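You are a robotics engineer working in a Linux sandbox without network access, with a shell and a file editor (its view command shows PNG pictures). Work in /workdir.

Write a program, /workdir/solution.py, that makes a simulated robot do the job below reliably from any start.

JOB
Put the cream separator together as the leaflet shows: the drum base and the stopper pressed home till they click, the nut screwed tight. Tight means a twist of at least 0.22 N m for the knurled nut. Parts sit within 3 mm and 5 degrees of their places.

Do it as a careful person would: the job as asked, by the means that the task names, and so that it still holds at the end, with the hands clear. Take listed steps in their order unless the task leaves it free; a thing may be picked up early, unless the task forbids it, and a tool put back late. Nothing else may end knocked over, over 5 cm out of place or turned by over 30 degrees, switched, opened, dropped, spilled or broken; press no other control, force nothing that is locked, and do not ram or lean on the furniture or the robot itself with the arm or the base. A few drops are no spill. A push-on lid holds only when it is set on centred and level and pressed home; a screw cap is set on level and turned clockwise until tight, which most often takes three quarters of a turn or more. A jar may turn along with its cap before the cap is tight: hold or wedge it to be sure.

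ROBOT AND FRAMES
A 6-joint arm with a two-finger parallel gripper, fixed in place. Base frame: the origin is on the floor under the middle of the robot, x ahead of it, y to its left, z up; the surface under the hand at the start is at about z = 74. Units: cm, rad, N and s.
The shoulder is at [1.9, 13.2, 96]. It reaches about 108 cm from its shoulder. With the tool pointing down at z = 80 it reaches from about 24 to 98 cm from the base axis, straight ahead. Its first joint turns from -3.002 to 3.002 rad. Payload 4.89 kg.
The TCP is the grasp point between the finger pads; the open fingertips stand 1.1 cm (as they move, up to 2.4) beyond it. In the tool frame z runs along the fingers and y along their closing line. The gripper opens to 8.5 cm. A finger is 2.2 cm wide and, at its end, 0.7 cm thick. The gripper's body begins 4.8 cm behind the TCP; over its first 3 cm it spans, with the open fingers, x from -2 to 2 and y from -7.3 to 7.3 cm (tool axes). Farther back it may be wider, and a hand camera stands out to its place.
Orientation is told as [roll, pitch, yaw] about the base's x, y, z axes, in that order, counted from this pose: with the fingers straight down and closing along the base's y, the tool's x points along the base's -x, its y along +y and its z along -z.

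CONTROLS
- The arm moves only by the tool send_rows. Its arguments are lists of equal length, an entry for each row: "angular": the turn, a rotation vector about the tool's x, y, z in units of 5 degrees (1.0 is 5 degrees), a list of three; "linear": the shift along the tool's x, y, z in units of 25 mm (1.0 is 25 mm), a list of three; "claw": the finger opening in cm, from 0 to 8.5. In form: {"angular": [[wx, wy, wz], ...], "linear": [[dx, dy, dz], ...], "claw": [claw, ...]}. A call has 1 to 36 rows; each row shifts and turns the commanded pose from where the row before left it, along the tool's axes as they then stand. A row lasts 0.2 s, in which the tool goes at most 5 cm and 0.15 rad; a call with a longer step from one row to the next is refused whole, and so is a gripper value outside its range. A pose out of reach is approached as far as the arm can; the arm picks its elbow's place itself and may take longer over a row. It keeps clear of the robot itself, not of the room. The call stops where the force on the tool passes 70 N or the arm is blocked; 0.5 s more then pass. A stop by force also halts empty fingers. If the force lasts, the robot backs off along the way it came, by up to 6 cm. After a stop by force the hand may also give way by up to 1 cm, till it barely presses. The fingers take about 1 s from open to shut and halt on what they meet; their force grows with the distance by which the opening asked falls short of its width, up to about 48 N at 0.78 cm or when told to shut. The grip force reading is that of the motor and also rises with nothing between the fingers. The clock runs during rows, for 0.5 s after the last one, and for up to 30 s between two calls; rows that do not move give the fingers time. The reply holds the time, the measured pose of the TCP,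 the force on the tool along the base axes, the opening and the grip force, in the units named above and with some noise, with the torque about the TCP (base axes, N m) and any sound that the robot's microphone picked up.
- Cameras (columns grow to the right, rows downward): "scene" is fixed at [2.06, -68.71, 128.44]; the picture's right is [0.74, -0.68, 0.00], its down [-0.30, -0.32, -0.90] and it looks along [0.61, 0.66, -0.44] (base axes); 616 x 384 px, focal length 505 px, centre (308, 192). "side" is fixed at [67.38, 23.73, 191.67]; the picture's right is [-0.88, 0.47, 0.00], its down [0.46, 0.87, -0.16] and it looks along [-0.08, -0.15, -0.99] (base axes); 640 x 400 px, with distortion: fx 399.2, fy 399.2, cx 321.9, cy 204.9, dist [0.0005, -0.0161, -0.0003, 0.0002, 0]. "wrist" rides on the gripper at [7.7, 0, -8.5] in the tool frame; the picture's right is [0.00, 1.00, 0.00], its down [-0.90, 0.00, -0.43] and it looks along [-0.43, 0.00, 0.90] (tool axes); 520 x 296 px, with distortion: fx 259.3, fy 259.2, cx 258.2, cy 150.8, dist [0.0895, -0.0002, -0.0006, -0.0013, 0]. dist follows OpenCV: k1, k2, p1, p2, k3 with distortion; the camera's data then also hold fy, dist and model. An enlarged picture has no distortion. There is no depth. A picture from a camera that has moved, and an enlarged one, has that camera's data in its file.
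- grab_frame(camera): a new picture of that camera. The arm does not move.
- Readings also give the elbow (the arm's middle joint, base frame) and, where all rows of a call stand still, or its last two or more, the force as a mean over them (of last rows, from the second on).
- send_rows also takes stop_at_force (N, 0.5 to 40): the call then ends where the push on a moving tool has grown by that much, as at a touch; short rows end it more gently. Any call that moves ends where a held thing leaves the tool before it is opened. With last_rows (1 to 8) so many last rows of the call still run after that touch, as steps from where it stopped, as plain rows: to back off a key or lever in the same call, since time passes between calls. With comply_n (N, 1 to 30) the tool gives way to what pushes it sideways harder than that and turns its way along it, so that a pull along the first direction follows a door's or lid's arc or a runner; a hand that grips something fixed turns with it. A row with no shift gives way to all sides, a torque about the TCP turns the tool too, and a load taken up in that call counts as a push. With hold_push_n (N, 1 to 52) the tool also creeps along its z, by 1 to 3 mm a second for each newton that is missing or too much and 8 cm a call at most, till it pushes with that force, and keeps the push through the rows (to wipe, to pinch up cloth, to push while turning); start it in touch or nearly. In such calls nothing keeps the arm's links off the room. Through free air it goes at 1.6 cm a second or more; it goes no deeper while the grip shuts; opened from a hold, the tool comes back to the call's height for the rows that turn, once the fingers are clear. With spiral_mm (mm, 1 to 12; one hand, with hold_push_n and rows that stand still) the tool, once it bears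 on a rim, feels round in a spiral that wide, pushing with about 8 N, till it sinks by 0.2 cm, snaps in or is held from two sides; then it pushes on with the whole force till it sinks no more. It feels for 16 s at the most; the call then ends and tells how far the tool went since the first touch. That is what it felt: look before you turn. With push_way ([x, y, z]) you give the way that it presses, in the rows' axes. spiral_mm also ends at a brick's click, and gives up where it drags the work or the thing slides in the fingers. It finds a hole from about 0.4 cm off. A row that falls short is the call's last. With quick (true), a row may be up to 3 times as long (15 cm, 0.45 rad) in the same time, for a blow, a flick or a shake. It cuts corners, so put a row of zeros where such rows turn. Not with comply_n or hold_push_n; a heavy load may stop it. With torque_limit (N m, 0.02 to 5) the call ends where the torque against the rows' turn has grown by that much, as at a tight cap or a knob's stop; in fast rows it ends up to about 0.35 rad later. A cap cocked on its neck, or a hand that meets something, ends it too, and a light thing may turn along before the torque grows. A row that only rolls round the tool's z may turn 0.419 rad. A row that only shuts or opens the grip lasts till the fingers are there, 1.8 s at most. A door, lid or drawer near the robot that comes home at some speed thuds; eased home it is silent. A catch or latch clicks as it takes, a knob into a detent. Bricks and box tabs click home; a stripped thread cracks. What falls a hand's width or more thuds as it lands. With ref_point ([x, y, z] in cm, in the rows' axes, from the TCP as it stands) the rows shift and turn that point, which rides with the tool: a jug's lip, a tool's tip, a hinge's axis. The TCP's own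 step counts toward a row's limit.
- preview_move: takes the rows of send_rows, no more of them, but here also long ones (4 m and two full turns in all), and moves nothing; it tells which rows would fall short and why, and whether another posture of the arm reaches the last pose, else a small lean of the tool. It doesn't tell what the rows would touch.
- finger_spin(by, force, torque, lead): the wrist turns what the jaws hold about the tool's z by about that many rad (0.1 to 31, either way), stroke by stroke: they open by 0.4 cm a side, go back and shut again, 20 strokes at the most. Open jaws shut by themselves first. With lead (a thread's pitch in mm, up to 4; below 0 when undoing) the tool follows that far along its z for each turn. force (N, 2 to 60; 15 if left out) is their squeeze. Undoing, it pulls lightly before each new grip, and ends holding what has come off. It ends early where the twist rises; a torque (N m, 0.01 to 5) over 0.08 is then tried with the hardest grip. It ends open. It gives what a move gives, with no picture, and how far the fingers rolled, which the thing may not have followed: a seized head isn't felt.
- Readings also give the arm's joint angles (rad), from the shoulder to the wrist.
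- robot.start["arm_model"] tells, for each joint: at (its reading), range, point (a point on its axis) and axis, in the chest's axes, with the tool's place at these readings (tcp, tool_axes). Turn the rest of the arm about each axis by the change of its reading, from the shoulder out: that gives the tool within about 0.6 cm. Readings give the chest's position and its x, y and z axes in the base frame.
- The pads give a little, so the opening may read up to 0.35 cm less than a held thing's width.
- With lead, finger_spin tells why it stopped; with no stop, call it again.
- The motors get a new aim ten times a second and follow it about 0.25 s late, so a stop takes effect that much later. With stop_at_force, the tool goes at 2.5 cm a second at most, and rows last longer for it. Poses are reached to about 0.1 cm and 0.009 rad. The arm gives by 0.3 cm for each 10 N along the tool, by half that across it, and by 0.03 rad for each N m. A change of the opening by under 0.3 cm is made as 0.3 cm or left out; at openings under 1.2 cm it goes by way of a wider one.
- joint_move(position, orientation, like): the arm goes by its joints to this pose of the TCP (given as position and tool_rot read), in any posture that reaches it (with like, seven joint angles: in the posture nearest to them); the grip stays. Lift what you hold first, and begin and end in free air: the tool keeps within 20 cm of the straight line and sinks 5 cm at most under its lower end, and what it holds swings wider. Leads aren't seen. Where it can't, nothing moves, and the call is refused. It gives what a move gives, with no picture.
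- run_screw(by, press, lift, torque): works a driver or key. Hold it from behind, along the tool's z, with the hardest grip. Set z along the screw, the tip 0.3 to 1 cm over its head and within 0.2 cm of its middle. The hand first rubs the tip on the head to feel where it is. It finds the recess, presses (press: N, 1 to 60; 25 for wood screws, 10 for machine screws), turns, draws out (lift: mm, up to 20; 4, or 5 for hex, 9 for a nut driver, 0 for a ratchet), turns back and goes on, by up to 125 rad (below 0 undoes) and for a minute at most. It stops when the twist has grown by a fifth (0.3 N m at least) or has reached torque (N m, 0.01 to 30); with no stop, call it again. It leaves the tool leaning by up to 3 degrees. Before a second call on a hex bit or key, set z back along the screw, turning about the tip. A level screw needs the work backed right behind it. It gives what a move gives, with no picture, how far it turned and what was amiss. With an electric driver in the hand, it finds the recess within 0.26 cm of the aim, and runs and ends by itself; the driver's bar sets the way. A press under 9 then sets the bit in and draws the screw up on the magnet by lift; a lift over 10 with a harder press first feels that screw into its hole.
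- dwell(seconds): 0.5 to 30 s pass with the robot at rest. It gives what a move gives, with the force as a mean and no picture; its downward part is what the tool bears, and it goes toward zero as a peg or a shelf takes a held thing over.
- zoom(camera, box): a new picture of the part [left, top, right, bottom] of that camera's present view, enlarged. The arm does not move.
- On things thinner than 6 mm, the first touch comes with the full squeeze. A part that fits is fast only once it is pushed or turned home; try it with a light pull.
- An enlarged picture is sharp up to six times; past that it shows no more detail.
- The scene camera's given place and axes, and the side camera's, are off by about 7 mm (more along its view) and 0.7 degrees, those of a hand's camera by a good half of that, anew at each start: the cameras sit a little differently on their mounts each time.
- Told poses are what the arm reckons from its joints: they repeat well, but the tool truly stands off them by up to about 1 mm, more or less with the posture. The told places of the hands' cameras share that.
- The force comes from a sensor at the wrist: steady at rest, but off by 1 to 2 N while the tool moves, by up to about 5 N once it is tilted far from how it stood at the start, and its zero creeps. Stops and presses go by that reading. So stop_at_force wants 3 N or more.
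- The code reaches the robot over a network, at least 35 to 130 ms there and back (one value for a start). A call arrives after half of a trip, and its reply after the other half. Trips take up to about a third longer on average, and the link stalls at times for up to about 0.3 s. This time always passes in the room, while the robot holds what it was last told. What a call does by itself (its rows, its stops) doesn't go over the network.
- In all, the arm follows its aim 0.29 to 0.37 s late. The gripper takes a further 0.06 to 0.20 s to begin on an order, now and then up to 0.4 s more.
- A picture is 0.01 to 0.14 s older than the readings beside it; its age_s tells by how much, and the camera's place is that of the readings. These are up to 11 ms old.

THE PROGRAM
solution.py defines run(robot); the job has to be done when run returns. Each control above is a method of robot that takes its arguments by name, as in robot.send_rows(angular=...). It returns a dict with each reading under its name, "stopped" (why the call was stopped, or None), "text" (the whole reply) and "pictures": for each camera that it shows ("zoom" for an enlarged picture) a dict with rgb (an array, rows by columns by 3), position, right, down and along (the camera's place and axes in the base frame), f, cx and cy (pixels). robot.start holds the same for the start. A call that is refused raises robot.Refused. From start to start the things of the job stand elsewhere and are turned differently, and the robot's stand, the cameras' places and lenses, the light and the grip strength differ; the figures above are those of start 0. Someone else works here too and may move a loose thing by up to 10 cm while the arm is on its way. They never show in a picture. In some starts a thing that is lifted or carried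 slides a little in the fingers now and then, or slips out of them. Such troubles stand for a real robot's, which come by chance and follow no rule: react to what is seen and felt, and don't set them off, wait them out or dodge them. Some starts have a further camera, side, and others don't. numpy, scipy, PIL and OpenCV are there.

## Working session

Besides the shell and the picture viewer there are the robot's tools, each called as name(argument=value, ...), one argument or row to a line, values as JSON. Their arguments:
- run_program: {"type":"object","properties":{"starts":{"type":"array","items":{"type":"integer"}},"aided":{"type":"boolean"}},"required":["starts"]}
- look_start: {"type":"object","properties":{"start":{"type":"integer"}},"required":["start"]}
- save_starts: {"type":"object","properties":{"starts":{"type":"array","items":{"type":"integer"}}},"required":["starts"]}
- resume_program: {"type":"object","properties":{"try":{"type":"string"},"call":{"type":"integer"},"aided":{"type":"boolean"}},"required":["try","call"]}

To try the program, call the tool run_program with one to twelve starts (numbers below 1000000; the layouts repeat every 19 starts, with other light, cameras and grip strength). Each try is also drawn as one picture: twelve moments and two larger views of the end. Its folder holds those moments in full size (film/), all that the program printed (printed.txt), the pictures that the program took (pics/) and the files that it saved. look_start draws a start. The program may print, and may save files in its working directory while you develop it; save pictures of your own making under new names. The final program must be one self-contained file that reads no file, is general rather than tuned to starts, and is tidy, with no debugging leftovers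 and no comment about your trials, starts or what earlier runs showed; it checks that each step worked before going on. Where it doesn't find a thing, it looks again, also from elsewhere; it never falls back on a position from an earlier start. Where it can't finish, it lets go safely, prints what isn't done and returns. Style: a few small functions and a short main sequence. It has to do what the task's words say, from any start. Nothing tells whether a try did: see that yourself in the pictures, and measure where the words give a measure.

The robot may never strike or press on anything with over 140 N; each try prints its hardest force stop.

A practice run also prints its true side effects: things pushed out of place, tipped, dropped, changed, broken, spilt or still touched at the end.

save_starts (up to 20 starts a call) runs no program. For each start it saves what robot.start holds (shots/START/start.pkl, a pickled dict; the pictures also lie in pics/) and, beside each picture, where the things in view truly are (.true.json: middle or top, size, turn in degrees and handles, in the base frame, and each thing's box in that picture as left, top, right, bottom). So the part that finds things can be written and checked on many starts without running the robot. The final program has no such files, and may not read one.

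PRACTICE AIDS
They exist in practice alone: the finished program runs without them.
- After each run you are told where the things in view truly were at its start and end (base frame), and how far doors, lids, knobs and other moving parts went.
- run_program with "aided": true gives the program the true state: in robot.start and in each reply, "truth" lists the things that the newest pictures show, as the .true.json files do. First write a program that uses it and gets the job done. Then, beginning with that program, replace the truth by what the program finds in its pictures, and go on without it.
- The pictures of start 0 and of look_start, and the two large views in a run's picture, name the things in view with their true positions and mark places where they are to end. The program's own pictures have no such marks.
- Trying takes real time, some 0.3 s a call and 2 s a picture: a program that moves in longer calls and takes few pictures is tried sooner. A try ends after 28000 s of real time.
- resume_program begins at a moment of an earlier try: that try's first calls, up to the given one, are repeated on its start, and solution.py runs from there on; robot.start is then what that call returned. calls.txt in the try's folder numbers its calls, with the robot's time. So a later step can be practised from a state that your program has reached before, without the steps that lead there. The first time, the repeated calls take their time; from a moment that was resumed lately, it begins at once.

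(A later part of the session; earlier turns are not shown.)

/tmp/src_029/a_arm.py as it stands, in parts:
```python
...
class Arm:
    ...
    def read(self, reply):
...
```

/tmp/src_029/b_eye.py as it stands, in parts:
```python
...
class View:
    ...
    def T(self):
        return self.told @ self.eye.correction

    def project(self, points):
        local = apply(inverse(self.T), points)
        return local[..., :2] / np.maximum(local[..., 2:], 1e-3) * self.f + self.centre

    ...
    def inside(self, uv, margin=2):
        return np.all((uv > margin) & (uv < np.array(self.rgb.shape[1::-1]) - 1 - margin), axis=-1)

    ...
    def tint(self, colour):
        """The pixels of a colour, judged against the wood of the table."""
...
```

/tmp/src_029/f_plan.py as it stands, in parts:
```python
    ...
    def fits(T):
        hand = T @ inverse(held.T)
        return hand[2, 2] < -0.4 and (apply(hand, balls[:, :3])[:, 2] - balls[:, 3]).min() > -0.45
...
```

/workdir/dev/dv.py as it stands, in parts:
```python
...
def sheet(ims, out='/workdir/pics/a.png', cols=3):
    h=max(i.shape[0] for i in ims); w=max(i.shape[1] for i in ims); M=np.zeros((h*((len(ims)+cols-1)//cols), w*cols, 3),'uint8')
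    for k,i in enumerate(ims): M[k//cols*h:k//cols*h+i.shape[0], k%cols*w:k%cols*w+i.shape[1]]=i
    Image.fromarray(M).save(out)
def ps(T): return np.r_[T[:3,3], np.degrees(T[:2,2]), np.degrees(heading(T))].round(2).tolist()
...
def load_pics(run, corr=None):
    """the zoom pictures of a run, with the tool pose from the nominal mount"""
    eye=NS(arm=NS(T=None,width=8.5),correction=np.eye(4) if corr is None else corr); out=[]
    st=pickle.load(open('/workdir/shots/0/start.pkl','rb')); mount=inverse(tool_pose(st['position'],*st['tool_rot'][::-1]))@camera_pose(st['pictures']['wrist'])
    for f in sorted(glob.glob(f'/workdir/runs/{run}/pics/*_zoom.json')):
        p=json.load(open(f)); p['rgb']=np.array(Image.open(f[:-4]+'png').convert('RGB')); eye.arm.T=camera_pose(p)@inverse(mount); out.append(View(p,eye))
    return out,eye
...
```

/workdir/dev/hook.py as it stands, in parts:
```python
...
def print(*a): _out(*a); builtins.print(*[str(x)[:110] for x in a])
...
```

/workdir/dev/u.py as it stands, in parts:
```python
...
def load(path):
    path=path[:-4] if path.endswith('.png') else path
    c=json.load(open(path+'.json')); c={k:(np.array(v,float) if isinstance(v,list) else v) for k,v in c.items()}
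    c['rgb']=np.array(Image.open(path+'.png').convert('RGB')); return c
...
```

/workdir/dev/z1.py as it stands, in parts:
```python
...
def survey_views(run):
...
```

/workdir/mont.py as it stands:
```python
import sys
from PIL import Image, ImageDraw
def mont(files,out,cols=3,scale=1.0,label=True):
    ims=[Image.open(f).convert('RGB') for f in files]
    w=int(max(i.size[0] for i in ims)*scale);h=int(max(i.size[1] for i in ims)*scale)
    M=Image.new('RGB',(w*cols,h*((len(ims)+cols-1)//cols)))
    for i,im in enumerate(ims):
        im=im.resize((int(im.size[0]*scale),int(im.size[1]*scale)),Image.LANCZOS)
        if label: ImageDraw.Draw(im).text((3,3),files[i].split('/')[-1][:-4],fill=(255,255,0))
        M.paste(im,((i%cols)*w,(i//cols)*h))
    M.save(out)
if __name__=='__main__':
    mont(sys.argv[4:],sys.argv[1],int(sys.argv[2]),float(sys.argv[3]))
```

run_program(
  starts=[16,0,13,14],
)

```text
start 16: the program ran to its end; ended at 1491 s after 545 calls; force stops 0; side effects: sk cream on the floor; picture: runs/030_start16/film.png
truly, at the start (base frame, cm): sealing ring middle [75.1, 42.0, 75.9], turned -87.0 degrees; cone disc middle [44.1, 44.5, 77.1], turned -93.0 degrees; cone disc middle [43.7, 36.0, 77.1], turned -93.0 degrees; cone disc middle [43.3, 27.5, 77.1], turned -93.0 degrees; cone disc middle [42.9, 19.0, 77.1], turned -93.0 degrees; cone disc middle [52.6, 44.0, 77.1], turned -93.0 degrees; cone disc middle [52.2, 35.6, 77.1], turned -93.0 degrees; cone disc middle [51.8, 27.1, 77.1], turned -93.0 degrees; top disc middle [51.4, 18.6, 77.5], turned -93.0 degrees; drum hood middle [68.9, 26.3, 77.0], turned -13.0 degrees; skim milk spout middle [43.1, -18.3, 76.9], turned 105.0 degrees; cream spout middle [62.1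, -14.5, 76.1], turned 178.0 degrees; float chamber middle [77.0, -1.0, 75.9], turned -175.0 degrees; yellow float middle [76.9, -14.0, 74.8], turned -22.0 degrees; milk bowl middle [70.8, -36.3, 77.5], turned 179.0 degrees; drum base middle [46.3, 6.1, 77.9], turned -39.0 degrees
truly, at the end (base frame, cm): sealing ring middle [58.9, 5.0, 83.1], turned -85.0 degrees; cone disc middle [59.0, 5.0, 86.3], turned -90.0 degrees; cone disc middle [59.0, 5.0, 85.6], turned -90.0 degrees; cone disc middle [59.0, 5.0, 84.9], turned -91.0 degrees; cone disc middle [59.0, 5.0, 84.2], turned -93.0 degrees; cone disc middle [59.0, 5.0, 86.0], turned -90.0 degrees; cone disc middle [59.0, 5.0, 85.2], turned -90.0 degrees; cone disc middle [59.0, 5.0, 84.5], turned -91.0 degrees; top disc middle [59.0, 4.9, 87.1], turned -85.0 degrees; drum hood middle [59.0, 4.9, 86.3], turned -17.0 degrees; skim milk spout middle [58.0, 7.8, 84.7], turned 111.0 degrees; cream spout middle [-10.0, 77.6, 2.1], turned -44.0 degrees; float chamber middle [77.0, -1.0, 75.9], turned -175.0 degrees; yellow float middle [76.9, -14.0, 74.8], turned -22.0 degrees; milk bowl middle [71.0, -36.7, 77.5], turned 179.0 degrees; drum base middle [59.0, 5.0, 86.3], turned -39.0 degrees
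Going over it again, as the arm was stopped on its way: stopped in row 16: the held thing left the tool; the c
Going over it again, as the cream spout can only be set on from a better place.
Going over it again, as the cream spout can only be set on from a better place.
Going over it again, as the cream spout can only be set on from a better place.
Going over it again, as the cream spout is not where it was.
Going over it again, as the cream spout is not where it was.
Going over it again, as the cream spout is not where it was.
Stopped, as the cream spout is not where it was. Not put on: cream spout, float chamber, float, milk bowl, sto

start 0: the program ran to its end; ended at 1032 s after 432 calls; force stops 0; side effects: none; picture: runs/030_start0/film.png
truly, at the start (base frame, cm): sealing ring middle [59.7, 40.6, 75.9], turned -94.0 degrees; cone disc middle [40.4, 47.1, 77.1], turned -91.0 degrees; cone disc middle [40.2, 38.6, 77.1], turned -91.0 degrees; cone disc middle [40.0, 30.1, 77.1], turned -91.0 degrees; cone disc middle [39.9, 21.6, 77.1], turned -91.0 degrees; cone disc middle [48.9, 46.9, 77.1], turned -91.0 degrees; cone disc middle [48.7, 38.4, 77.1], turned -91.0 degrees; cone disc middle [48.5, 29.9, 77.1], turned -91.0 degrees; top disc middle [48.4, 21.4, 77.5], turned -91.0 degrees; drum hood middle [69.4, 23.4, 77.0], turned -169.0 degrees; skim milk spout middle [43.9, -10.1, 76.9], turned 91.0 degrees; cream spout middle [49.0, -28.0, 76.1], turned 180.0 degrees; float chamber middle [68.1, -1.3, 75.9], turned -83.0 degrees; yellow float middle [67.5, 15.0, 74.8], turned 91.0 degrees; milk bowl middle [76.3, -30.3, 77.5], turned -106.0 degrees; drum base middle [58.7, 15.6, 77.9], turned 100.0 degrees
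truly, at the end (base frame, cm): sealing ring middle [54.1, 5.0, 83.1], turned -98.0 degrees; cone disc middle [54.0, 5.0, 86.3], turned -90.0 degrees; cone disc middle [54.1, 5.0, 85.6], turned -90.0 degrees; cone disc middle [54.1, 4.9, 84.8], turned -92.0 degrees; cone disc middle [54.1, 4.9, 84.1], turned -88.0 degrees; cone disc middle [54.1, 5.0, 85.9], turned -90.0 degrees; cone disc middle [54.1, 5.0, 85.2], turned -90.0 degrees; cone disc middle [54.1, 4.9, 84.5], turned -88.0 degrees; top disc middle [54.0, 5.0, 87.1], turned -90.0 degrees; drum hood middle [53.9, 5.0, 86.3], turned -166.0 degrees; skim milk spout middle [52.9, 7.8, 84.7], turned 109.0 degrees; cream spout middle [53.3, 2.9, 88.9], turned -109.0 degrees; float chamber middle [54.0, 5.0, 92.1], turned -83.0 degrees; yellow float middle [54.1, 5.0, 92.3], turned 94.0 degrees; milk bowl middle [54.0, 5.0, 96.7], turned -107.0 degrees; drum base middle [54.0, 5.0, 86.3], turned 96.0 degrees
Going over it again, as the arm was stopped on its way: stopped in row 5: the held thing left the tool; the co
The separator is put together.

start 13: the program ran to its end; ended at 1256 s after 532 calls; force stops 0; side effects: none; picture: runs/030_start13/film.png
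truly, at the start (base frame, cm): sealing ring middle [58.8, 41.4, 75.9], turned -96.0 degrees; cone disc middle [39.2, 50.1, 77.1], turned -87.0 degrees; cone disc middle [39.6, 41.6, 77.1], turned -87.0 degrees; cone disc middle [40.0, 33.1, 77.1], turned -87.0 degrees; cone disc middle [40.4, 24.6, 77.1], turned -87.0 degrees; cone disc middle [47.7, 50.5, 77.1], turned -87.0 degrees; cone disc middle [48.1, 42.0, 77.1], turned -87.0 degrees; cone disc middle [48.5, 33.5, 77.1], turned -87.0 degrees; top disc middle [48.9, 25.0, 77.5], turned -87.0 degrees; drum hood middle [66.0, 25.5, 77.0], turned -83.0 degrees; skim milk spout middle [40.4, -13.9, 76.9], turned 51.0 degrees; cream spout middle [42.6, -37.0, 76.1], turned -175.0 degrees; float chamber middle [81.3, 0.7, 75.9], turned -113.0 degrees; yellow float middle [67.3, -7.7, 74.8], turned -16.0 degrees; milk bowl middle [65.8, -31.1, 77.5], turned -93.0 degrees; drum base middle [40.5, 10.0, 77.9], turned -102.0 degrees
truly, at the end (base frame, cm): sealing ring middle [54.1, 5.0, 83.1], turned -101.0 degrees; cone disc middle [54.1, 5.0, 86.3], turned -82.0 degrees; cone disc middle [54.1, 5.0, 85.6], turned -82.0 degrees; cone disc middle [54.0, 5.0, 84.9], turned -83.0 degrees; cone disc middle [54.0, 5.0, 84.2], turned -85.0 degrees; cone disc middle [54.1, 5.0, 86.0], turned -82.0 degrees; cone disc middle [54.1, 5.0, 85.2], turned -82.0 degrees; cone disc middle [54.0, 5.0, 84.5], turned -84.0 degrees; top disc middle [54.1, 5.0, 87.1], turned -82.0 degrees; drum hood middle [54.1, 5.0, 86.3], turned -86.0 degrees; skim milk spout middle [52.9, 7.8, 84.7], turned 110.0 degrees; cream spout middle [53.3, 2.9, 88.9], turned -109.0 degrees; float chamber middle [54.1, 5.0, 92.1], turned -113.0 degrees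; yellow float middle [54.0, 5.0, 92.3], turned -16.0 degrees; milk bowl middle [54.1, 5.1, 96.7], turned -93.0 degrees; drum base middle [54.0, 5.0, 86.3], turned -102.0 degrees
Going over it again, as the hood is not where it was.
Going over it again, as the skim milk spout doesn't sit right in the fingers.
Going over it again, as the stopper doesn't go into its socket.
The separator is put together.

start 14: the program ran to its end; ended at 845 s after 347 calls; force stops 0; side effects: none; picture: runs/030_start14/film.png
truly, at the start (base frame, cm): sealing ring middle [66.7, 17.3, 75.9], turned -101.0 degrees; cone disc middle [44.5, 30.1, 77.1], turned -86.0 degrees; cone disc middle [45.1, 21.7, 77.1], turned -86.0 degrees; cone disc middle [45.6, 13.2, 77.1], turned -86.0 degrees; cone disc middle [46.2, 4.7, 77.1], turned -86.0 degrees; cone disc middle [53.0, 30.7, 77.1], turned -86.0 degrees; cone disc middle [53.5, 22.2, 77.1], turned -86.0 degrees; cone disc middle [54.1, 13.7, 77.1], turned -86.0 degrees; top disc middle [54.7, 5.3, 77.5], turned -86.0 degrees; drum hood middle [69.5, -5.0, 77.0], turned -167.0 degrees; skim milk spout middle [49.4, -30.5, 76.9], turned 73.0 degrees; cream spout middle [56.5, -58.0, 76.1], turned -135.0 degrees; float chamber middle [67.4, -35.0, 75.9], turned 61.0 degrees; yellow float middle [82.2, -18.9, 74.8], turned 7.0 degrees; milk bowl middle [78.0, -52.2, 77.5], turned -89.0 degrees; drum base middle [48.0, -9.5, 77.9], turned -142.0 degrees
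truly, at the end (base frame, cm): sealing ring middle [58.9, -14.9, 83.1], turned -97.0 degrees; cone disc middle [59.0, -15.0, 86.4], turned -83.0 degrees; cone disc middle [58.9, -15.0, 85.6], turned -83.0 degrees; cone disc middle [58.9, -15.0, 84.9], turned -85.0 degrees; cone disc middle [59.0, -15.0, 84.2], turned -83.0 degrees; cone disc middle [59.0, -15.0, 86.0], turned -83.0 degrees; cone disc middle [58.9, -15.0, 85.3], turned -83.0 degrees; cone disc middle [59.0, -15.0, 84.5], turned -85.0 degrees; top disc middle [59.0, -15.0, 87.1], turned -83.0 degrees; drum hood middle [59.0, -14.9, 86.3], turned -168.0 degrees; skim milk spout middle [58.1, -12.2, 84.7], turned 110.0 degrees; cream spout middle [58.2, -17.1, 88.9], turned -110.0 degrees; float chamber middle [60.3, -31.4, 75.9], turned 61.0 degrees; yellow float middle [82.2, -18.9, 74.8], turned 7.0 degrees; milk bowl middle [78.0, -52.2, 77.5], turned -89.0 degrees; drum base middle [59.0, -15.0, 86.3], turned -141.0 degrees
Going over it again, as the float chamber is not where it was.
Going over it again, as there is no room to take the float chamber.
Going over it again, as there is no room to take the float chamber.
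Going over it again, as there is no room to take the float chamber.
Stopped, as there is no room to take the float chamber. Not put on: float chamber, float, milk bowl, stopper.
```

```bash
cd /workdir; awk '/sight cream spout/{f=1} f' runs/030_start16/notes.txt | cut -c1-150 | head -50; echo; tail -14 runs/030_start14/notes.txt | cut -c1-150
```

```text
#66 sight cream spout 0.92 d [0.02, -0.02, 0.04] rot [-0.0, 0.0, -0.3]
#67 hold cream spout 0.92 d [-0.14, -0.05, -0.02] rot [-0.1, -0.0, 0.2]
   trouble [t794 F[0.1, -0.9, 0.6] w0.00 16: the held thing left the tool; the commanded po ['heard: thud']]
Going over it again, as the arm was stopped on its way: stopped in row 16: the held thing left the tool; the commanded pose is now the measured one.
#69 inspect cream spout 0.28 d [0.1, 0.22, 0.24] rot [14.1, -13.0, 66.8]
#71 inspect cream spout 0.30 d [0.33, -0.03, 0.09] rot [-14.4, -14.1, 87.3]
#72 sight cream spout 0.92 d [0.13, 0.03, 0.0] rot [0.0, 0.0, -0.5]
#73 hold cream spout 0.84 d [-0.22, -0.02, 0.06] rot [-0.9, 0.1, -0.0]
   trouble [t928 F[-1.0, -0.1, -0.2] w0.54  ]
Going over it again, as the cream spout can only be set on from a better place.
#74 sight cream spout 0.91 d [0.06, 0.01, 0.04] rot [0.0, 0.0, -0.0]
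#75 hold cream spout 0.83 d [-0.25, -0.19, 0.04] rot [1.3, 0.4, -0.0]
   trouble [t979 F[-2.0, -0.4, -0.7] w0.54  ]
Going over it again, as the cream spout can only be set on from a better place.
#76 sight cream spout 0.90 d [0.09, -0.02, 0.02] rot [0.0, 0.0, -0.6]
#77 hold cream spout 0.80 d [-0.37, -0.19, 0.03] rot [0.5, 0.5, -0.0]
   trouble [t1032 F[-2.0, -1.1, -0.7] w0.51  ]
Going over it again, as the cream spout can only be set on from a better place.
#78 sight cream spout 0.11 d [0.47, 0.91, 0.01] rot [0.0, -0.0, -5.5]
#81 study cream spout 0.14 d [-0.83, 1.68, -1.72] rot [129.8, 20.7, -109.5]
   trouble [t1094 F[-1.1, -0.1, 0.3] w1.87  ]
Going over it again, as the cream spout is not where it was.
#82 sight cream spout 0.14 d [0.96, 0.31, 0.0] rot [0.0, -0.0, 1.0]
#85 study cream spout 0.15 d [-0.85, -1.34, -0.7] rot [-10.8, 33.9, -61.4]
   trouble [t1224 F[-1.0, -0.4, 0.6] w1.87  ]
Going over it again, as the cream spout is not where it was.
#86 sight cream spout 0.21 d [1.13, -0.12, -0.0] rot [0.0, -0.0, 6.1]
#89 study cream spout 0.14 d [-0.61, 0.22, -0.73] rot [102.2, -59.6, 118.0]
   trouble [t1354 F[-0.4, -0.1, 0.0] w1.87  ]
Going over it again, as the cream spout is not where it was.
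#90 sight cream spout 0.15 d [0.06, 0.88, 0.0] rot [-0.0, 0.0, -5.4]
#93 study cream spout 0.15 d [-1.56, -1.59, -0.19] rot [-22.2, 38.1, -63.7]
   trouble [t1484 F[-1.4, -0.8, 1.2] w1.87  ]
Stopped, as the cream spout is not where it was. Not put on: cream spout, float chamber, float, milk bowl, stopper.

   lowered 0.25 [t774 F[1.3, -0.6, 1.0] w0.57 13: touch; the commanded pose now lies on the row' ]
#70 inspect cream spout 0.83 d [-0.01, -0.08, 0.06] rot [-0.1, 0.0, -0.0]
#71 sight float chamber 0.05 d [1.09, 0.38, -0.0] rot [-0.0, -0.0, -0.0]
#74 study float chamber 0.10 d [-1.96, -0.0, 5.16] rot [0.5, 93.6, -12.3]
   trouble [t803 F[0.1, 0.2, 0.2] w1.67  ]
Going over it again, as the float chamber is not where it was.
   trouble [t813 F[1.2, 0.6, 0.8] w1.67  ]
Going over it again, as there is no room to take the float chamber.
   trouble [t824 F[0.9, -0.3, 0.1] w1.67  ]
Going over it again, as there is no room to take the float chamber.
   trouble [t834 F[0.9, -0.6, -0.3] w1.67  ]
Going over it again, as there is no room to take the float chamber.
   trouble [t844 F[0.9, -0.9, 1.0] w1.67  ]
Stopped, as there is no room to take the float chamber. Not put on: float chamber, float, milk bowl, stopper.
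```

View /workdir/runs/030_start16/film.png

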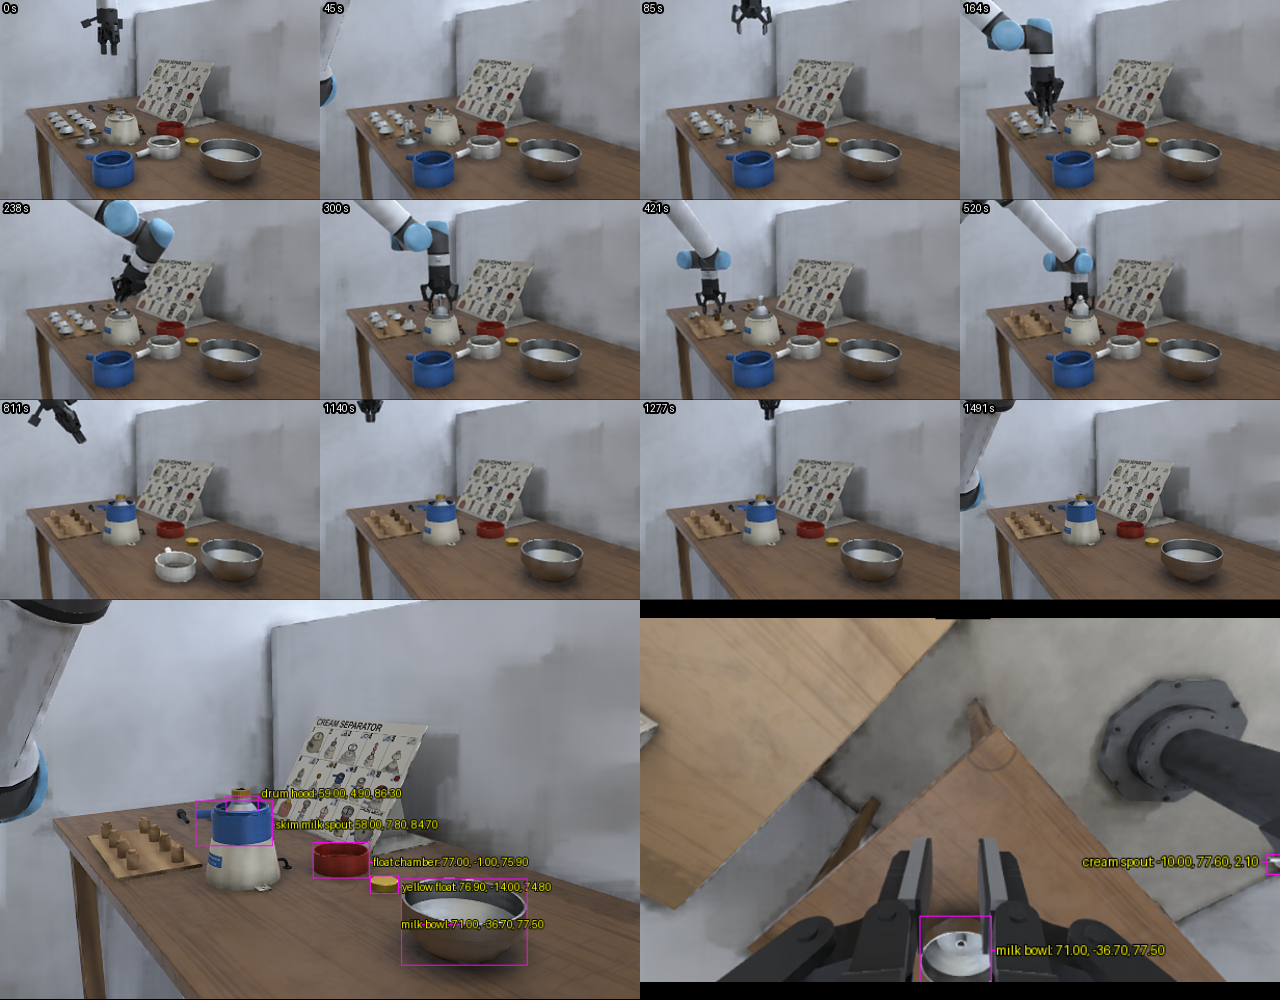

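```bash
cd /workdir && python3 mont.py pics/a.png 3 0.65 runs/030_start16/d067.jpg runs/030_start16/d07[2-8].jpg runs/030_start16/d082.jpg; python3 - <<'E'
exec(open('dev/dv.py').read())
for e in pickle.load(open(f'runs/030_start16/fits.pkl','rb')):
    if e[1]=='cream spout' and e[0]!='study': print(e[0],ps(e[2]),round(e[2][2,2],2),round(e[5],2), 'tool',ps(e[3][0][1]) if e[3] else '')
E
awk '$2>780 && $2<1100' runs/030_start16/calls.txt | awk '{printf "%s:%s:%s ", $1,$2,$4}'; grep -n "edges" runs/030_start1[46]/notes.txt | cut -c1-220
```

```text
sight [64.24, -14.61, 73.99, 0.0, 0.0, 178.11] 1.0 0.92 tool [68.65, -13.56, 85.92, 0.03, -0.11, 103.17]
hold [64.17, -14.67, 77.99, -0.0, 0.08, 178.3] 1.0 0.92 tool [59.69, -15.69, 83.9, 0.03, -0.11, 103.17]
inspect [59.0, 5.19, 87.06, -2.76, -17.54, -41.29] 0.95 0.28 tool [53.4, -10.2, 111.07, 10.86, 29.36, -109.87]
inspect [59.23, 4.94, 86.91, -17.95, 0.46, -22.96] 0.95 0.3 tool [44.25, 2.54, 110.98, 31.29, 0.75, -178.62]
sight [58.64, -28.4, 78.13, -0.0, 0.0, 66.21] -1.0 0.92 tool [52.09, -25.61, 82.48, 37.71, 15.2, -157.88]
hold [58.42, -28.41, 82.21, -0.11, -0.91, 66.21] -1.0 0.84 tool [55.86, -23.92, 82.36, 37.53, 14.89, -159.09]
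sight [50.88, -14.59, 78.17, -0.0, 0.0, 46.8] -1.0 0.91 tool [45.71, -20.03, 82.58, 40.56, 1.37, -178.22]
hold [50.64, -14.79, 82.26, -0.38, 1.26, 46.79] -1.0 0.83 tool [50.09, -19.91, 82.35, 40.56, 1.26, -178.22]
sight [51.69, -16.98, 78.14, -0.0, 0.0, 78.19] -1.0 0.9 tool [46.65, -22.66, 82.63, 40.42, 2.5, -176.22]
hold [51.33, -17.19, 82.27, -0.96, 0.71, 78.21] -1.0 0.8 tool [50.99, -22.24, 82.35, 40.15, 2.25, -176.79]
sight [61.77, -1.34, 79.35, 56.96, -6.17, 83.82] 0.0 0.11 tool [72.21, -7.26, 83.19, -46.31, 3.05, -175.42]
sight [43.78, -69.18, 79.34, -52.47, 23.01, -113.68] 0.0 0.14 tool [34.45, -60.79, 82.52, 48.39, -20.14, 147.0]
sight [44.0, -69.62, 79.33, -54.27, 18.38, -108.71] 0.0 0.21 tool [34.28, -60.65, 82.39, 48.3, -20.41, 146.88]
sight [42.75, -68.93, 79.34, -49.58, 28.72, -120.09] 0.0 0.15 tool [34.16, -60.94, 82.27, 48.26, -20.29, 146.6]
304:781.0:send_rows 305:782.4:send_rows 306:783.7:send_rows 307:786.4:send_rows 308:788.0:send_rows 309:789.9:send_rows 310:790.0:zoom 311:793.9:send_rows 312:795.1:dwell 313:796.9:send_rows 314:801.8:send_rows 315:802.0:zoom 316:804.5:send_rows 317:804.6:zoom 318:811.2:send_rows 319:811.3:zoom 320:813.9:send_rows 321:814.0:zoom 322:818.4:send_rows 323:818.5:zoom 324:821.5:send_rows 325:821.6:zoom 326:834.0:send_rows 327:834.2:zoom 328:837.5:send_rows 329:837.7:zoom 330:841.5:send_rows 331:841.6:zoom 332:845.5:send_rows 333:845.7:zoom 334:849.4:send_rows 335:849.6:zoom 336:852.3:send_rows 337:852.5:zoom 338:856.0:send_rows 339:856.2:zoom 340:859.9:send_rows 341:860.0:zoom 342:863.6:send_rows 343:863.7:zoom 344:867.1:send_rows 345:867.2:zoom 346:871.0:send_rows 347:871.1:zoom 348:874.7:send_rows 349:874.8:zoom 350:878.4:send_rows 351:878.5:zoom 352:882.1:send_rows 353:882.2:zoom 354:918.8:send_rows 355:918.9:zoom 356:920.8:send_rows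 357:922.1:send_rows 358:924.6:send_rows 359:926.2:send_rows 360:928.1:send_rows 361:928.3:zoom 362:929.6:dwell 363:930.9:send_rows 364:938.9:send_rows 365:941.6:send_rows 366:942.7:send_rows 367:944.6:send_rows 368:948.4:send_rows 369:948.5:zoom 370:951.5:send_rows 371:951.6:zoom 372:971.2:send_rows 373:971.4:zoom 374:973.3:send_rows 375:975.8:send_rows 376:977.3:send_rows 377:979.3:send_rows 378:979.4:zoom 379:980.7:dwell 380:982.0:send_rows 381:989.5:send_rows 382:992.2:send_rows 383:993.4:send_rows 384:995.3:send_rows 385:999.1:send_rows 386:999.2:zoom 387:1002.1:send_rows 388:1002.3:zoom 389:1023.9:send_rows 390:1024.1:zoom 391:1025.9:send_rows 392:1028.7:send_rows 393:1030.2:send_rows 394:1032.1:send_rows 395:1032.3:zoom 396:1033.6:dwell 397:1034.9:send_rows 398:1047.8:send_rows 399:1052.5:send_rows 400:1053.5:send_rows 401:1054.6:send_rows 402:1055.5:send_rows 403:1063.9:send_rows 404:1065.6:send_rows 405:1065.7:zoom 406:1069.1:send_rows 407:1069.2:zoom 408:1080.4:send_rows 409:1080.5:zoom 410:1085.2:send_rows 411:1085.3:zoom 412:1088.6:send_rows 413:1088.8:zoom 414:1094.1:send_rows 415:1094.3:zoom runs/030_start14/notes.txt:4:corr [-0.1516, -0.3212, -0.2913, -0.0017, 0.0019, -0.0058] housing [58.92, -15.02, 73.98, 0.0, 0.0, -0.11] loose 18 edges [-21.0, -70.0, 48.0, 70.0] t 110.4
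runs/030_start16/notes.txt:4:corr [0.1567, 0.0763, -0.0218, 0.0033, -0.0068, -0.008] housing [58.9, 4.97, 73.95, -0.0, -0.0, -0.04] loose 18 edges [-21.0, -105.0, 48.0, 70.0] t 121.2
```

View /workdir/pics/a.png

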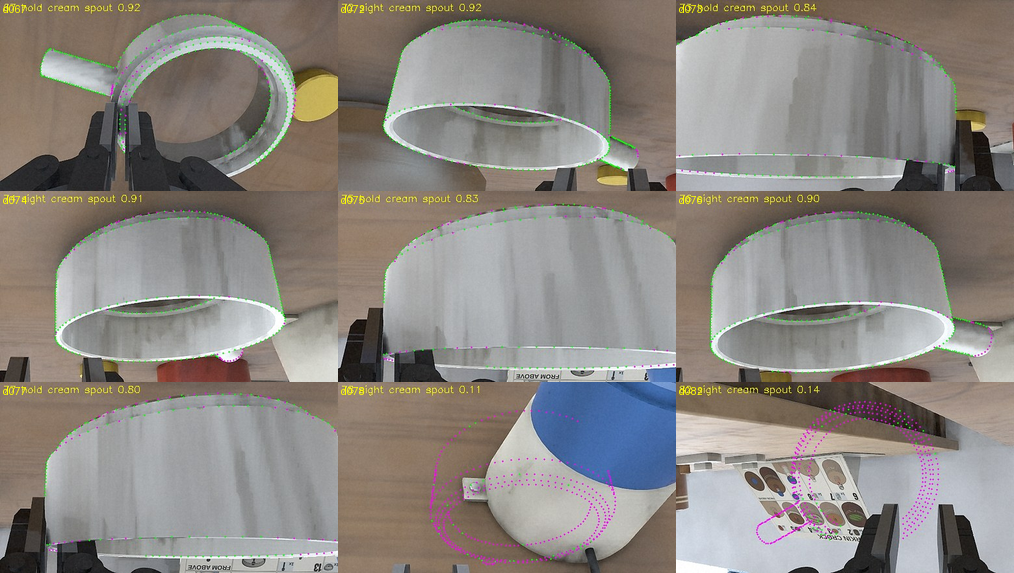

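```bash
cd /workdir && grep -h -B2 -A4 "left the tool; the commanded po \|left the tool.*thud" runs/030_start0/notes.txt runs/027_start16/notes.txt runs/024_start0/notes.txt 2>/dev/null | cut -c1-140; grep -B3 -A7 "trouble" runs/030_start13/notes.txt | cut -c1-130
cat > /tmp/t.py <<'E'
__name__='x'
exec(open('dev/z1.py').read())
ims=[]
for run in ('030_start16','030_start13','029_start42','030_start0'):
    d,views=survey_views('runs/'+run); views+=load_pics(run)[0][:2] if 0 else []
    axes = np.arange(15.0, 136), np.arange(-110.0, 101)
    points = np.stack(np.meshgrid(*axes, [74], indexing="ij"), -1)[:, :, 0]; seen, wood = np.zeros((2, *points.shape[:2])); col=np.zeros(points.shape)
    for view in views:
        uv = view.project(points); inside = view.inside(uv); seen += inside; ix=tuple(np.int_(uv[inside]).T[::-1]); wood[inside] += view.tint("wood")[ix]; col[inside]+=view.rgb[ix]
    m=wood>0.4*seen; top=ndimage.binary_opening(m,np.ones((6,6)))
    ims+=[(col/np.maximum(seen,1)[...,None]).astype('uint8'),np.dstack([m*255,top*255,top*255]).astype('uint8')]
sheet(ims,cols=4)
E
python3 /tmp/t.py
```

```text
#50 inspect top disc 0.77 d [0.08, -0.03, 0.01] rot [-0.6, 0.6, -0.0]
#51 sight hood 0.16 d [-1.19, 0.49, 0.0] rot [0.0, 0.0, 0.0]
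#54 study hood 0.15 d [-2.54, -0.87, 5.28] rot [-0.1, 172.7, -11.2]
   trouble [t513 F[1.2, -0.7, -0.7] w8.28  ]
Going over it again, as the hood is not where it was.
#55 sight hood 0.94 d [0.02, -0.04, 0.05] rot [0.0, 0.0, -0.0]
#56 hold hood 0.94 d [-0.04, -0.08, -0.01] rot [0.1, 0.2, 0.0]
#57 hold hood 0.93 d [-0.01, -0.01, -0.01] rot [-0.1, 0.0, 0.0]
   lowered 0.57 [t555 F[0.6, -0.6, -1.0] w6.67 19: touch; the commanded pose now lies on the row' ]
   pressed 0.19 [t556 F[0.6, -0.9, 9.8] w6.67  ]
#59 inspect hood 0.90 d [0.09, 0.04, 0.07] rot [0.2, -0.1, 0.0]
--
#64 inspect nut 0.97 d [-0.01, -0.03, 0.04] rot [0.5, 0.8, 0.0]
#65 sight skim milk spout 0.93 d [-0.02, -0.07, 0.06] rot [-0.0, 0.0, -0.1]
#66 hold skim milk spout 0.34 d [-0.52, -0.16, 0.19] rot [1.8, 10.7, 0.5]
   trouble [t769 F[0.1, 0.4, -0.8] w0.40  ]
Going over it again, as the skim milk spout doesn't sit right in the fingers.
#67 sight skim milk spout 0.90 d [-0.01, -0.01, 0.06] rot [0.0, 0.0, 0.1]
#68 hold skim milk spout 0.89 d [-0.33, -0.03, 0.01] rot [-0.3, 0.1, -3.5]
#69 hold skim milk spout 0.89 d [0.02, -0.04, 0.02] rot [-0.3, -0.1, 0.0]
   lowered 0.17 [t834 F[-0.3, 0.0, 1.4] w0.59 23: touch; the commanded pose now lies on the row' ]
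#71 inspect skim milk spout 0.92 d [-0.06, 0.03, 0.01] rot [0.0, -0.2, -0.0]
#72 sight cream spout 0.91 d [0.01, -0.09, 0.05] rot [-0.0, -0.0, -0.3]
--
   lowered 1.85 [t1139 F[1.4, -2.4, -0.8] w2.31 4: touch; the commanded pose now lies on the row's ]
   pressed 1.84 [t1141 F[2.8, -2.4, 11.5] w2.31  ]
   on 1.84 [t1144 F[1.8, -2.7, -0.4] w2.31 2: touch; the commanded pose now lies on the row's ]
   trouble [t1145 F[1.6, -2.3, -2.1] w2.31  ]
Going over it again, as the stopper doesn't go into its socket.
#102 sight stopper 0.92 d [0.12, 0.01, -0.0] rot [-0.0, 0.0, 0.1]
#103 hold stopper 0.96 d [-0.04, -0.04, -0.03] rot [-0.2, 0.2, 0.0]
#104 hold stopper 0.95 d [-0.03, -0.11, 0.03] rot [-0.1, -0.1, -0.0]
   lowered 0.30 [t1203 F[-3.8, -0.3, 1.8] w2.31 19: touch; the commanded pose now lies on the row' ]
   in hand 0.07 [t1205 F[-3.8, 1.2, 18.6] w2.31  ]
   click 15 0.03 [t1218 F[-1.1, -0.1, 16.4] w0.00  ]
```

View /workdir/pics/a.png

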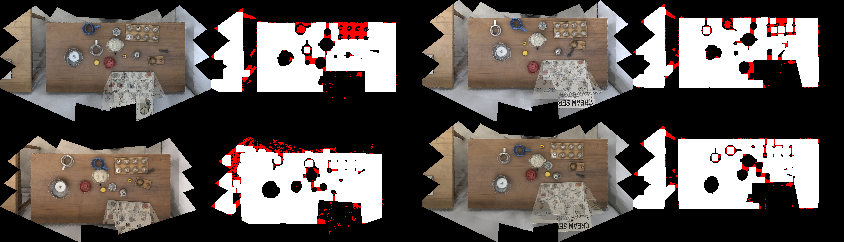

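```bash
cd /workdir && for r in 030_start0 027_start16 024_start0; do echo == $r; f=runs/$r/notes.txt; [ -f $f ] || f=runs/$r/printed.txt; grep -B2 -A2 "left the tool" $f | cut -c1-150; done; grep -l "left the tool" runs/*/printed.txt runs/*/notes.txt
```

```text
== 030_start0
corr [-0.1966, 0.347, -0.5026, 0.0013, -0.0032, -0.0026] housing [54.01, 5.0, 74.02, 0.0, 0.0, 0.19] loose 18 edges [-22.0, -103.0, 47.0, 70.0] t 119.
#1 sight drum base 0.90 d [0.04, -0.06, 0.08] rot [0.0, -0.0, -0.0]
   trouble [t162 F[0.4, -0.1, -0.1] w0.00 5: the held thing left the tool; the commanded pos ]
Going over it again, as the arm was stopped on its way: stopped in row 5: the held thing left the tool; the commanded pose is now the measured one.
#2 sight drum base 0.95 d [-0.02, -0.04, 0.07] rot [0.0, -0.0, -0.0]
#3 hold drum base 0.93 d [-0.02, 0.0, 0.03] rot [0.1, -0.2, -0.0]
== 027_start16
#50 inspect top disc 0.80 d [-0.03, 0.06, 0.08] rot [0.3, -0.2, -0.0]
#51 sight hood 0.90 d [0.07, 0.05, 0.03] rot [0.0, 0.0, -0.0]
Going over it again, as the arm was stopped on its way: stopped in row 6: the held thing left the tool; the commanded pose is now the measured one.
   trouble [t500 F[0.1, 0.2, 0.5] w0.07 6: the held thing left the tool; the commanded pos ]
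Going over it again, as the hood is not to be seen.
   trouble [t627 F[-2.0, 0.7, 0.3] w1.50  ]
== 024_start0
#52 sight hood 0.84 d [-0.01, -0.07, 0.04] rot [-0.0, -0.0, 0.0]
#53 hold hood 0.88 d [-0.06, -0.0, 0.07] rot [0.1, -0.0, 0.0]
Going over it again, as the arm was stopped on its way: stopped in row 6: the held thing left the tool; the commanded pose is now the measured one.
   trouble [t483 F[-0.1, 0.5, -0.1] w0.00 stopped in row 6: the held thing left the tool; the commanded pose is  ['heard: thud']]
#54 sight hood 0.85 d [-0.01, -0.06, 0.01] rot [0.0, 0.0, -0.0]
#55 hold hood 0.90 d [-0.07, 0.05, -0.02] rot [0.0, -0.0, 0.0]
--
#64 sight skim milk spout 0.72 d [-0.05, -0.04, 0.13] rot [0.0, -0.0, -68.3]
#65 hold skim milk spout 0.78 d [-0.39, -0.21, 0.11] rot [0.3, 0.4, -0.1]
Going over it again, as the arm was stopped on its way: stopped in row 5: the held thing left the tool; the commanded pose is now the measured one.
   trouble [t734 F[-0.9, 0.3, -0.6] w0.00 stopped in row 5: the held thing left the tool; the commanded pose is  ]
#66 sight skim milk spout 0.76 d [-0.05, -0.07, 0.12] rot [-0.1, -0.0, 114.1]
#67 hold skim milk spout 0.80 d [-0.11, 0.22, -0.0] rot [0.0, -0.1, -0.0]
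runs/017_start0/printed.txt
runs/023_start0/printed.txt
runs/024_start0/printed.txt
runs/027_start16/printed.txt
runs/030_start0/printed.txt
runs/030_start16/printed.txt
runs/027_start16/notes.txt
runs/030_start0/notes.txt
runs/030_start16/notes.txt
```

```bash
cd /workdir && for r in 017_start0 023_start0; do echo == $r; grep -B3 -A1 "left the tool" runs/$r/printed.txt | cut -c1-130 | head -14; done; python3 - <<'E'
import glob,pickle,numpy as np
for f in sorted(glob.glob('runs/0[23]*_start*/fits.pkl')):
    L=pickle.load(open(f,'rb')); out=[]
    for a,b in zip(L,L[1:]):
        if b[0]=='hold' and a[1]==b[1] and a[3] and b[3] and a[0]=='hold':
            A=np.linalg.inv(a[3][0][1])@a[2]; B=np.linalg.inv(b[3][0][1])@b[2]; d=np.linalg.norm((A-B)[:3,3]); r=np.degrees(np.arccos(np.clip(A[:3,2]@B[:3,2],-1,1)))
            if d>.3 or r>3.5: out.append('%s %.2f %.1f'%(b[1],d,r))
        if b[0]=='hold' and b[5]<.62: out.append('%s share %.2f'%(b[1],b[5]))
    print(f[5:-9],out)
E
```

```text
== 017_start0
    ~~~~~~~~~^^^^^^^^^^^^^^^^^^^
  File "solution.py", line 154, in move
    raise Trouble("the arm was stopped on its way: " + stopped)
<run_path>.Trouble: the arm was stopped on its way: stopped in row 7: the held thing left the tool; the commanded pose is now the 
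== 023_start0
   click 35 -0.04 [t166 F[-7.2, 1.3, 35.4] w0.00  ['heard: snap']]
#5 inspect drum base 0.85 d [0.0, -0.01, 0.04] rot [0.0, -0.1, -0.0]
#6 sight sealing ring 0.87 d [0.1, -0.09, 0.03] rot [-0.0, -0.0, 0.0]
Going over it again, as the arm was stopped on its way: stopped in row 5: the held thing left the tool; the commanded pose is now 
   trouble [t185 F[-1.7, -1.2, -0.4] w0.00 stopped in row 5: the held thing left the tool; the commanded pose is  ]
#7 sight sealing ring 0.85 d [-0.02, -0.08, 0.02] rot [-0.0, 0.0, -0.0]
023_start0 []
024_start0 ['cone disc 0.20 4.1', 'cone disc 0.28 4.7', 'cone disc share 0.24', 'cone disc 0.31 5.4']
025_start1 ['stopper 0.45 1.9']
025_start2 []
025_start3 ['cone disc 0.21 4.1', 'skim milk spout share 0.23', 'skim milk spout 0.99 8.5', 'skim milk spout share 0.25', 'skim milk spout share 0.32', 'skim milk spout share 0.39', 'skim milk spout share 0.15', 'skim milk spout share 0.35']
026_start11 []
026_start12 []
026_start17 []
026_start6 []
026_start7 []
026_start8 []
026_start9 ['skim milk spout share 0.56', 'skim milk spout 0.30 1.5', 'stopper share 0.59', 'stopper share 0.00', 'stopper share 0.00', 'stopper share 0.00', 'stopper share 0.00']
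027_start10 []
027_start13 []
027_start14 []
027_start15 []
027_start16 []
027_start4 []
027_start5 ['stopper 1.89 14.1', 'stopper share 0.56']
029_start42 ['cone disc 0.19 4.1']
029_start48 ['stopper 0.46 3.9']
030_start0 ['float 0.33 0.6']
030_start13 ['skim milk spout share 0.34']
030_start14 []
030_start16 []
```

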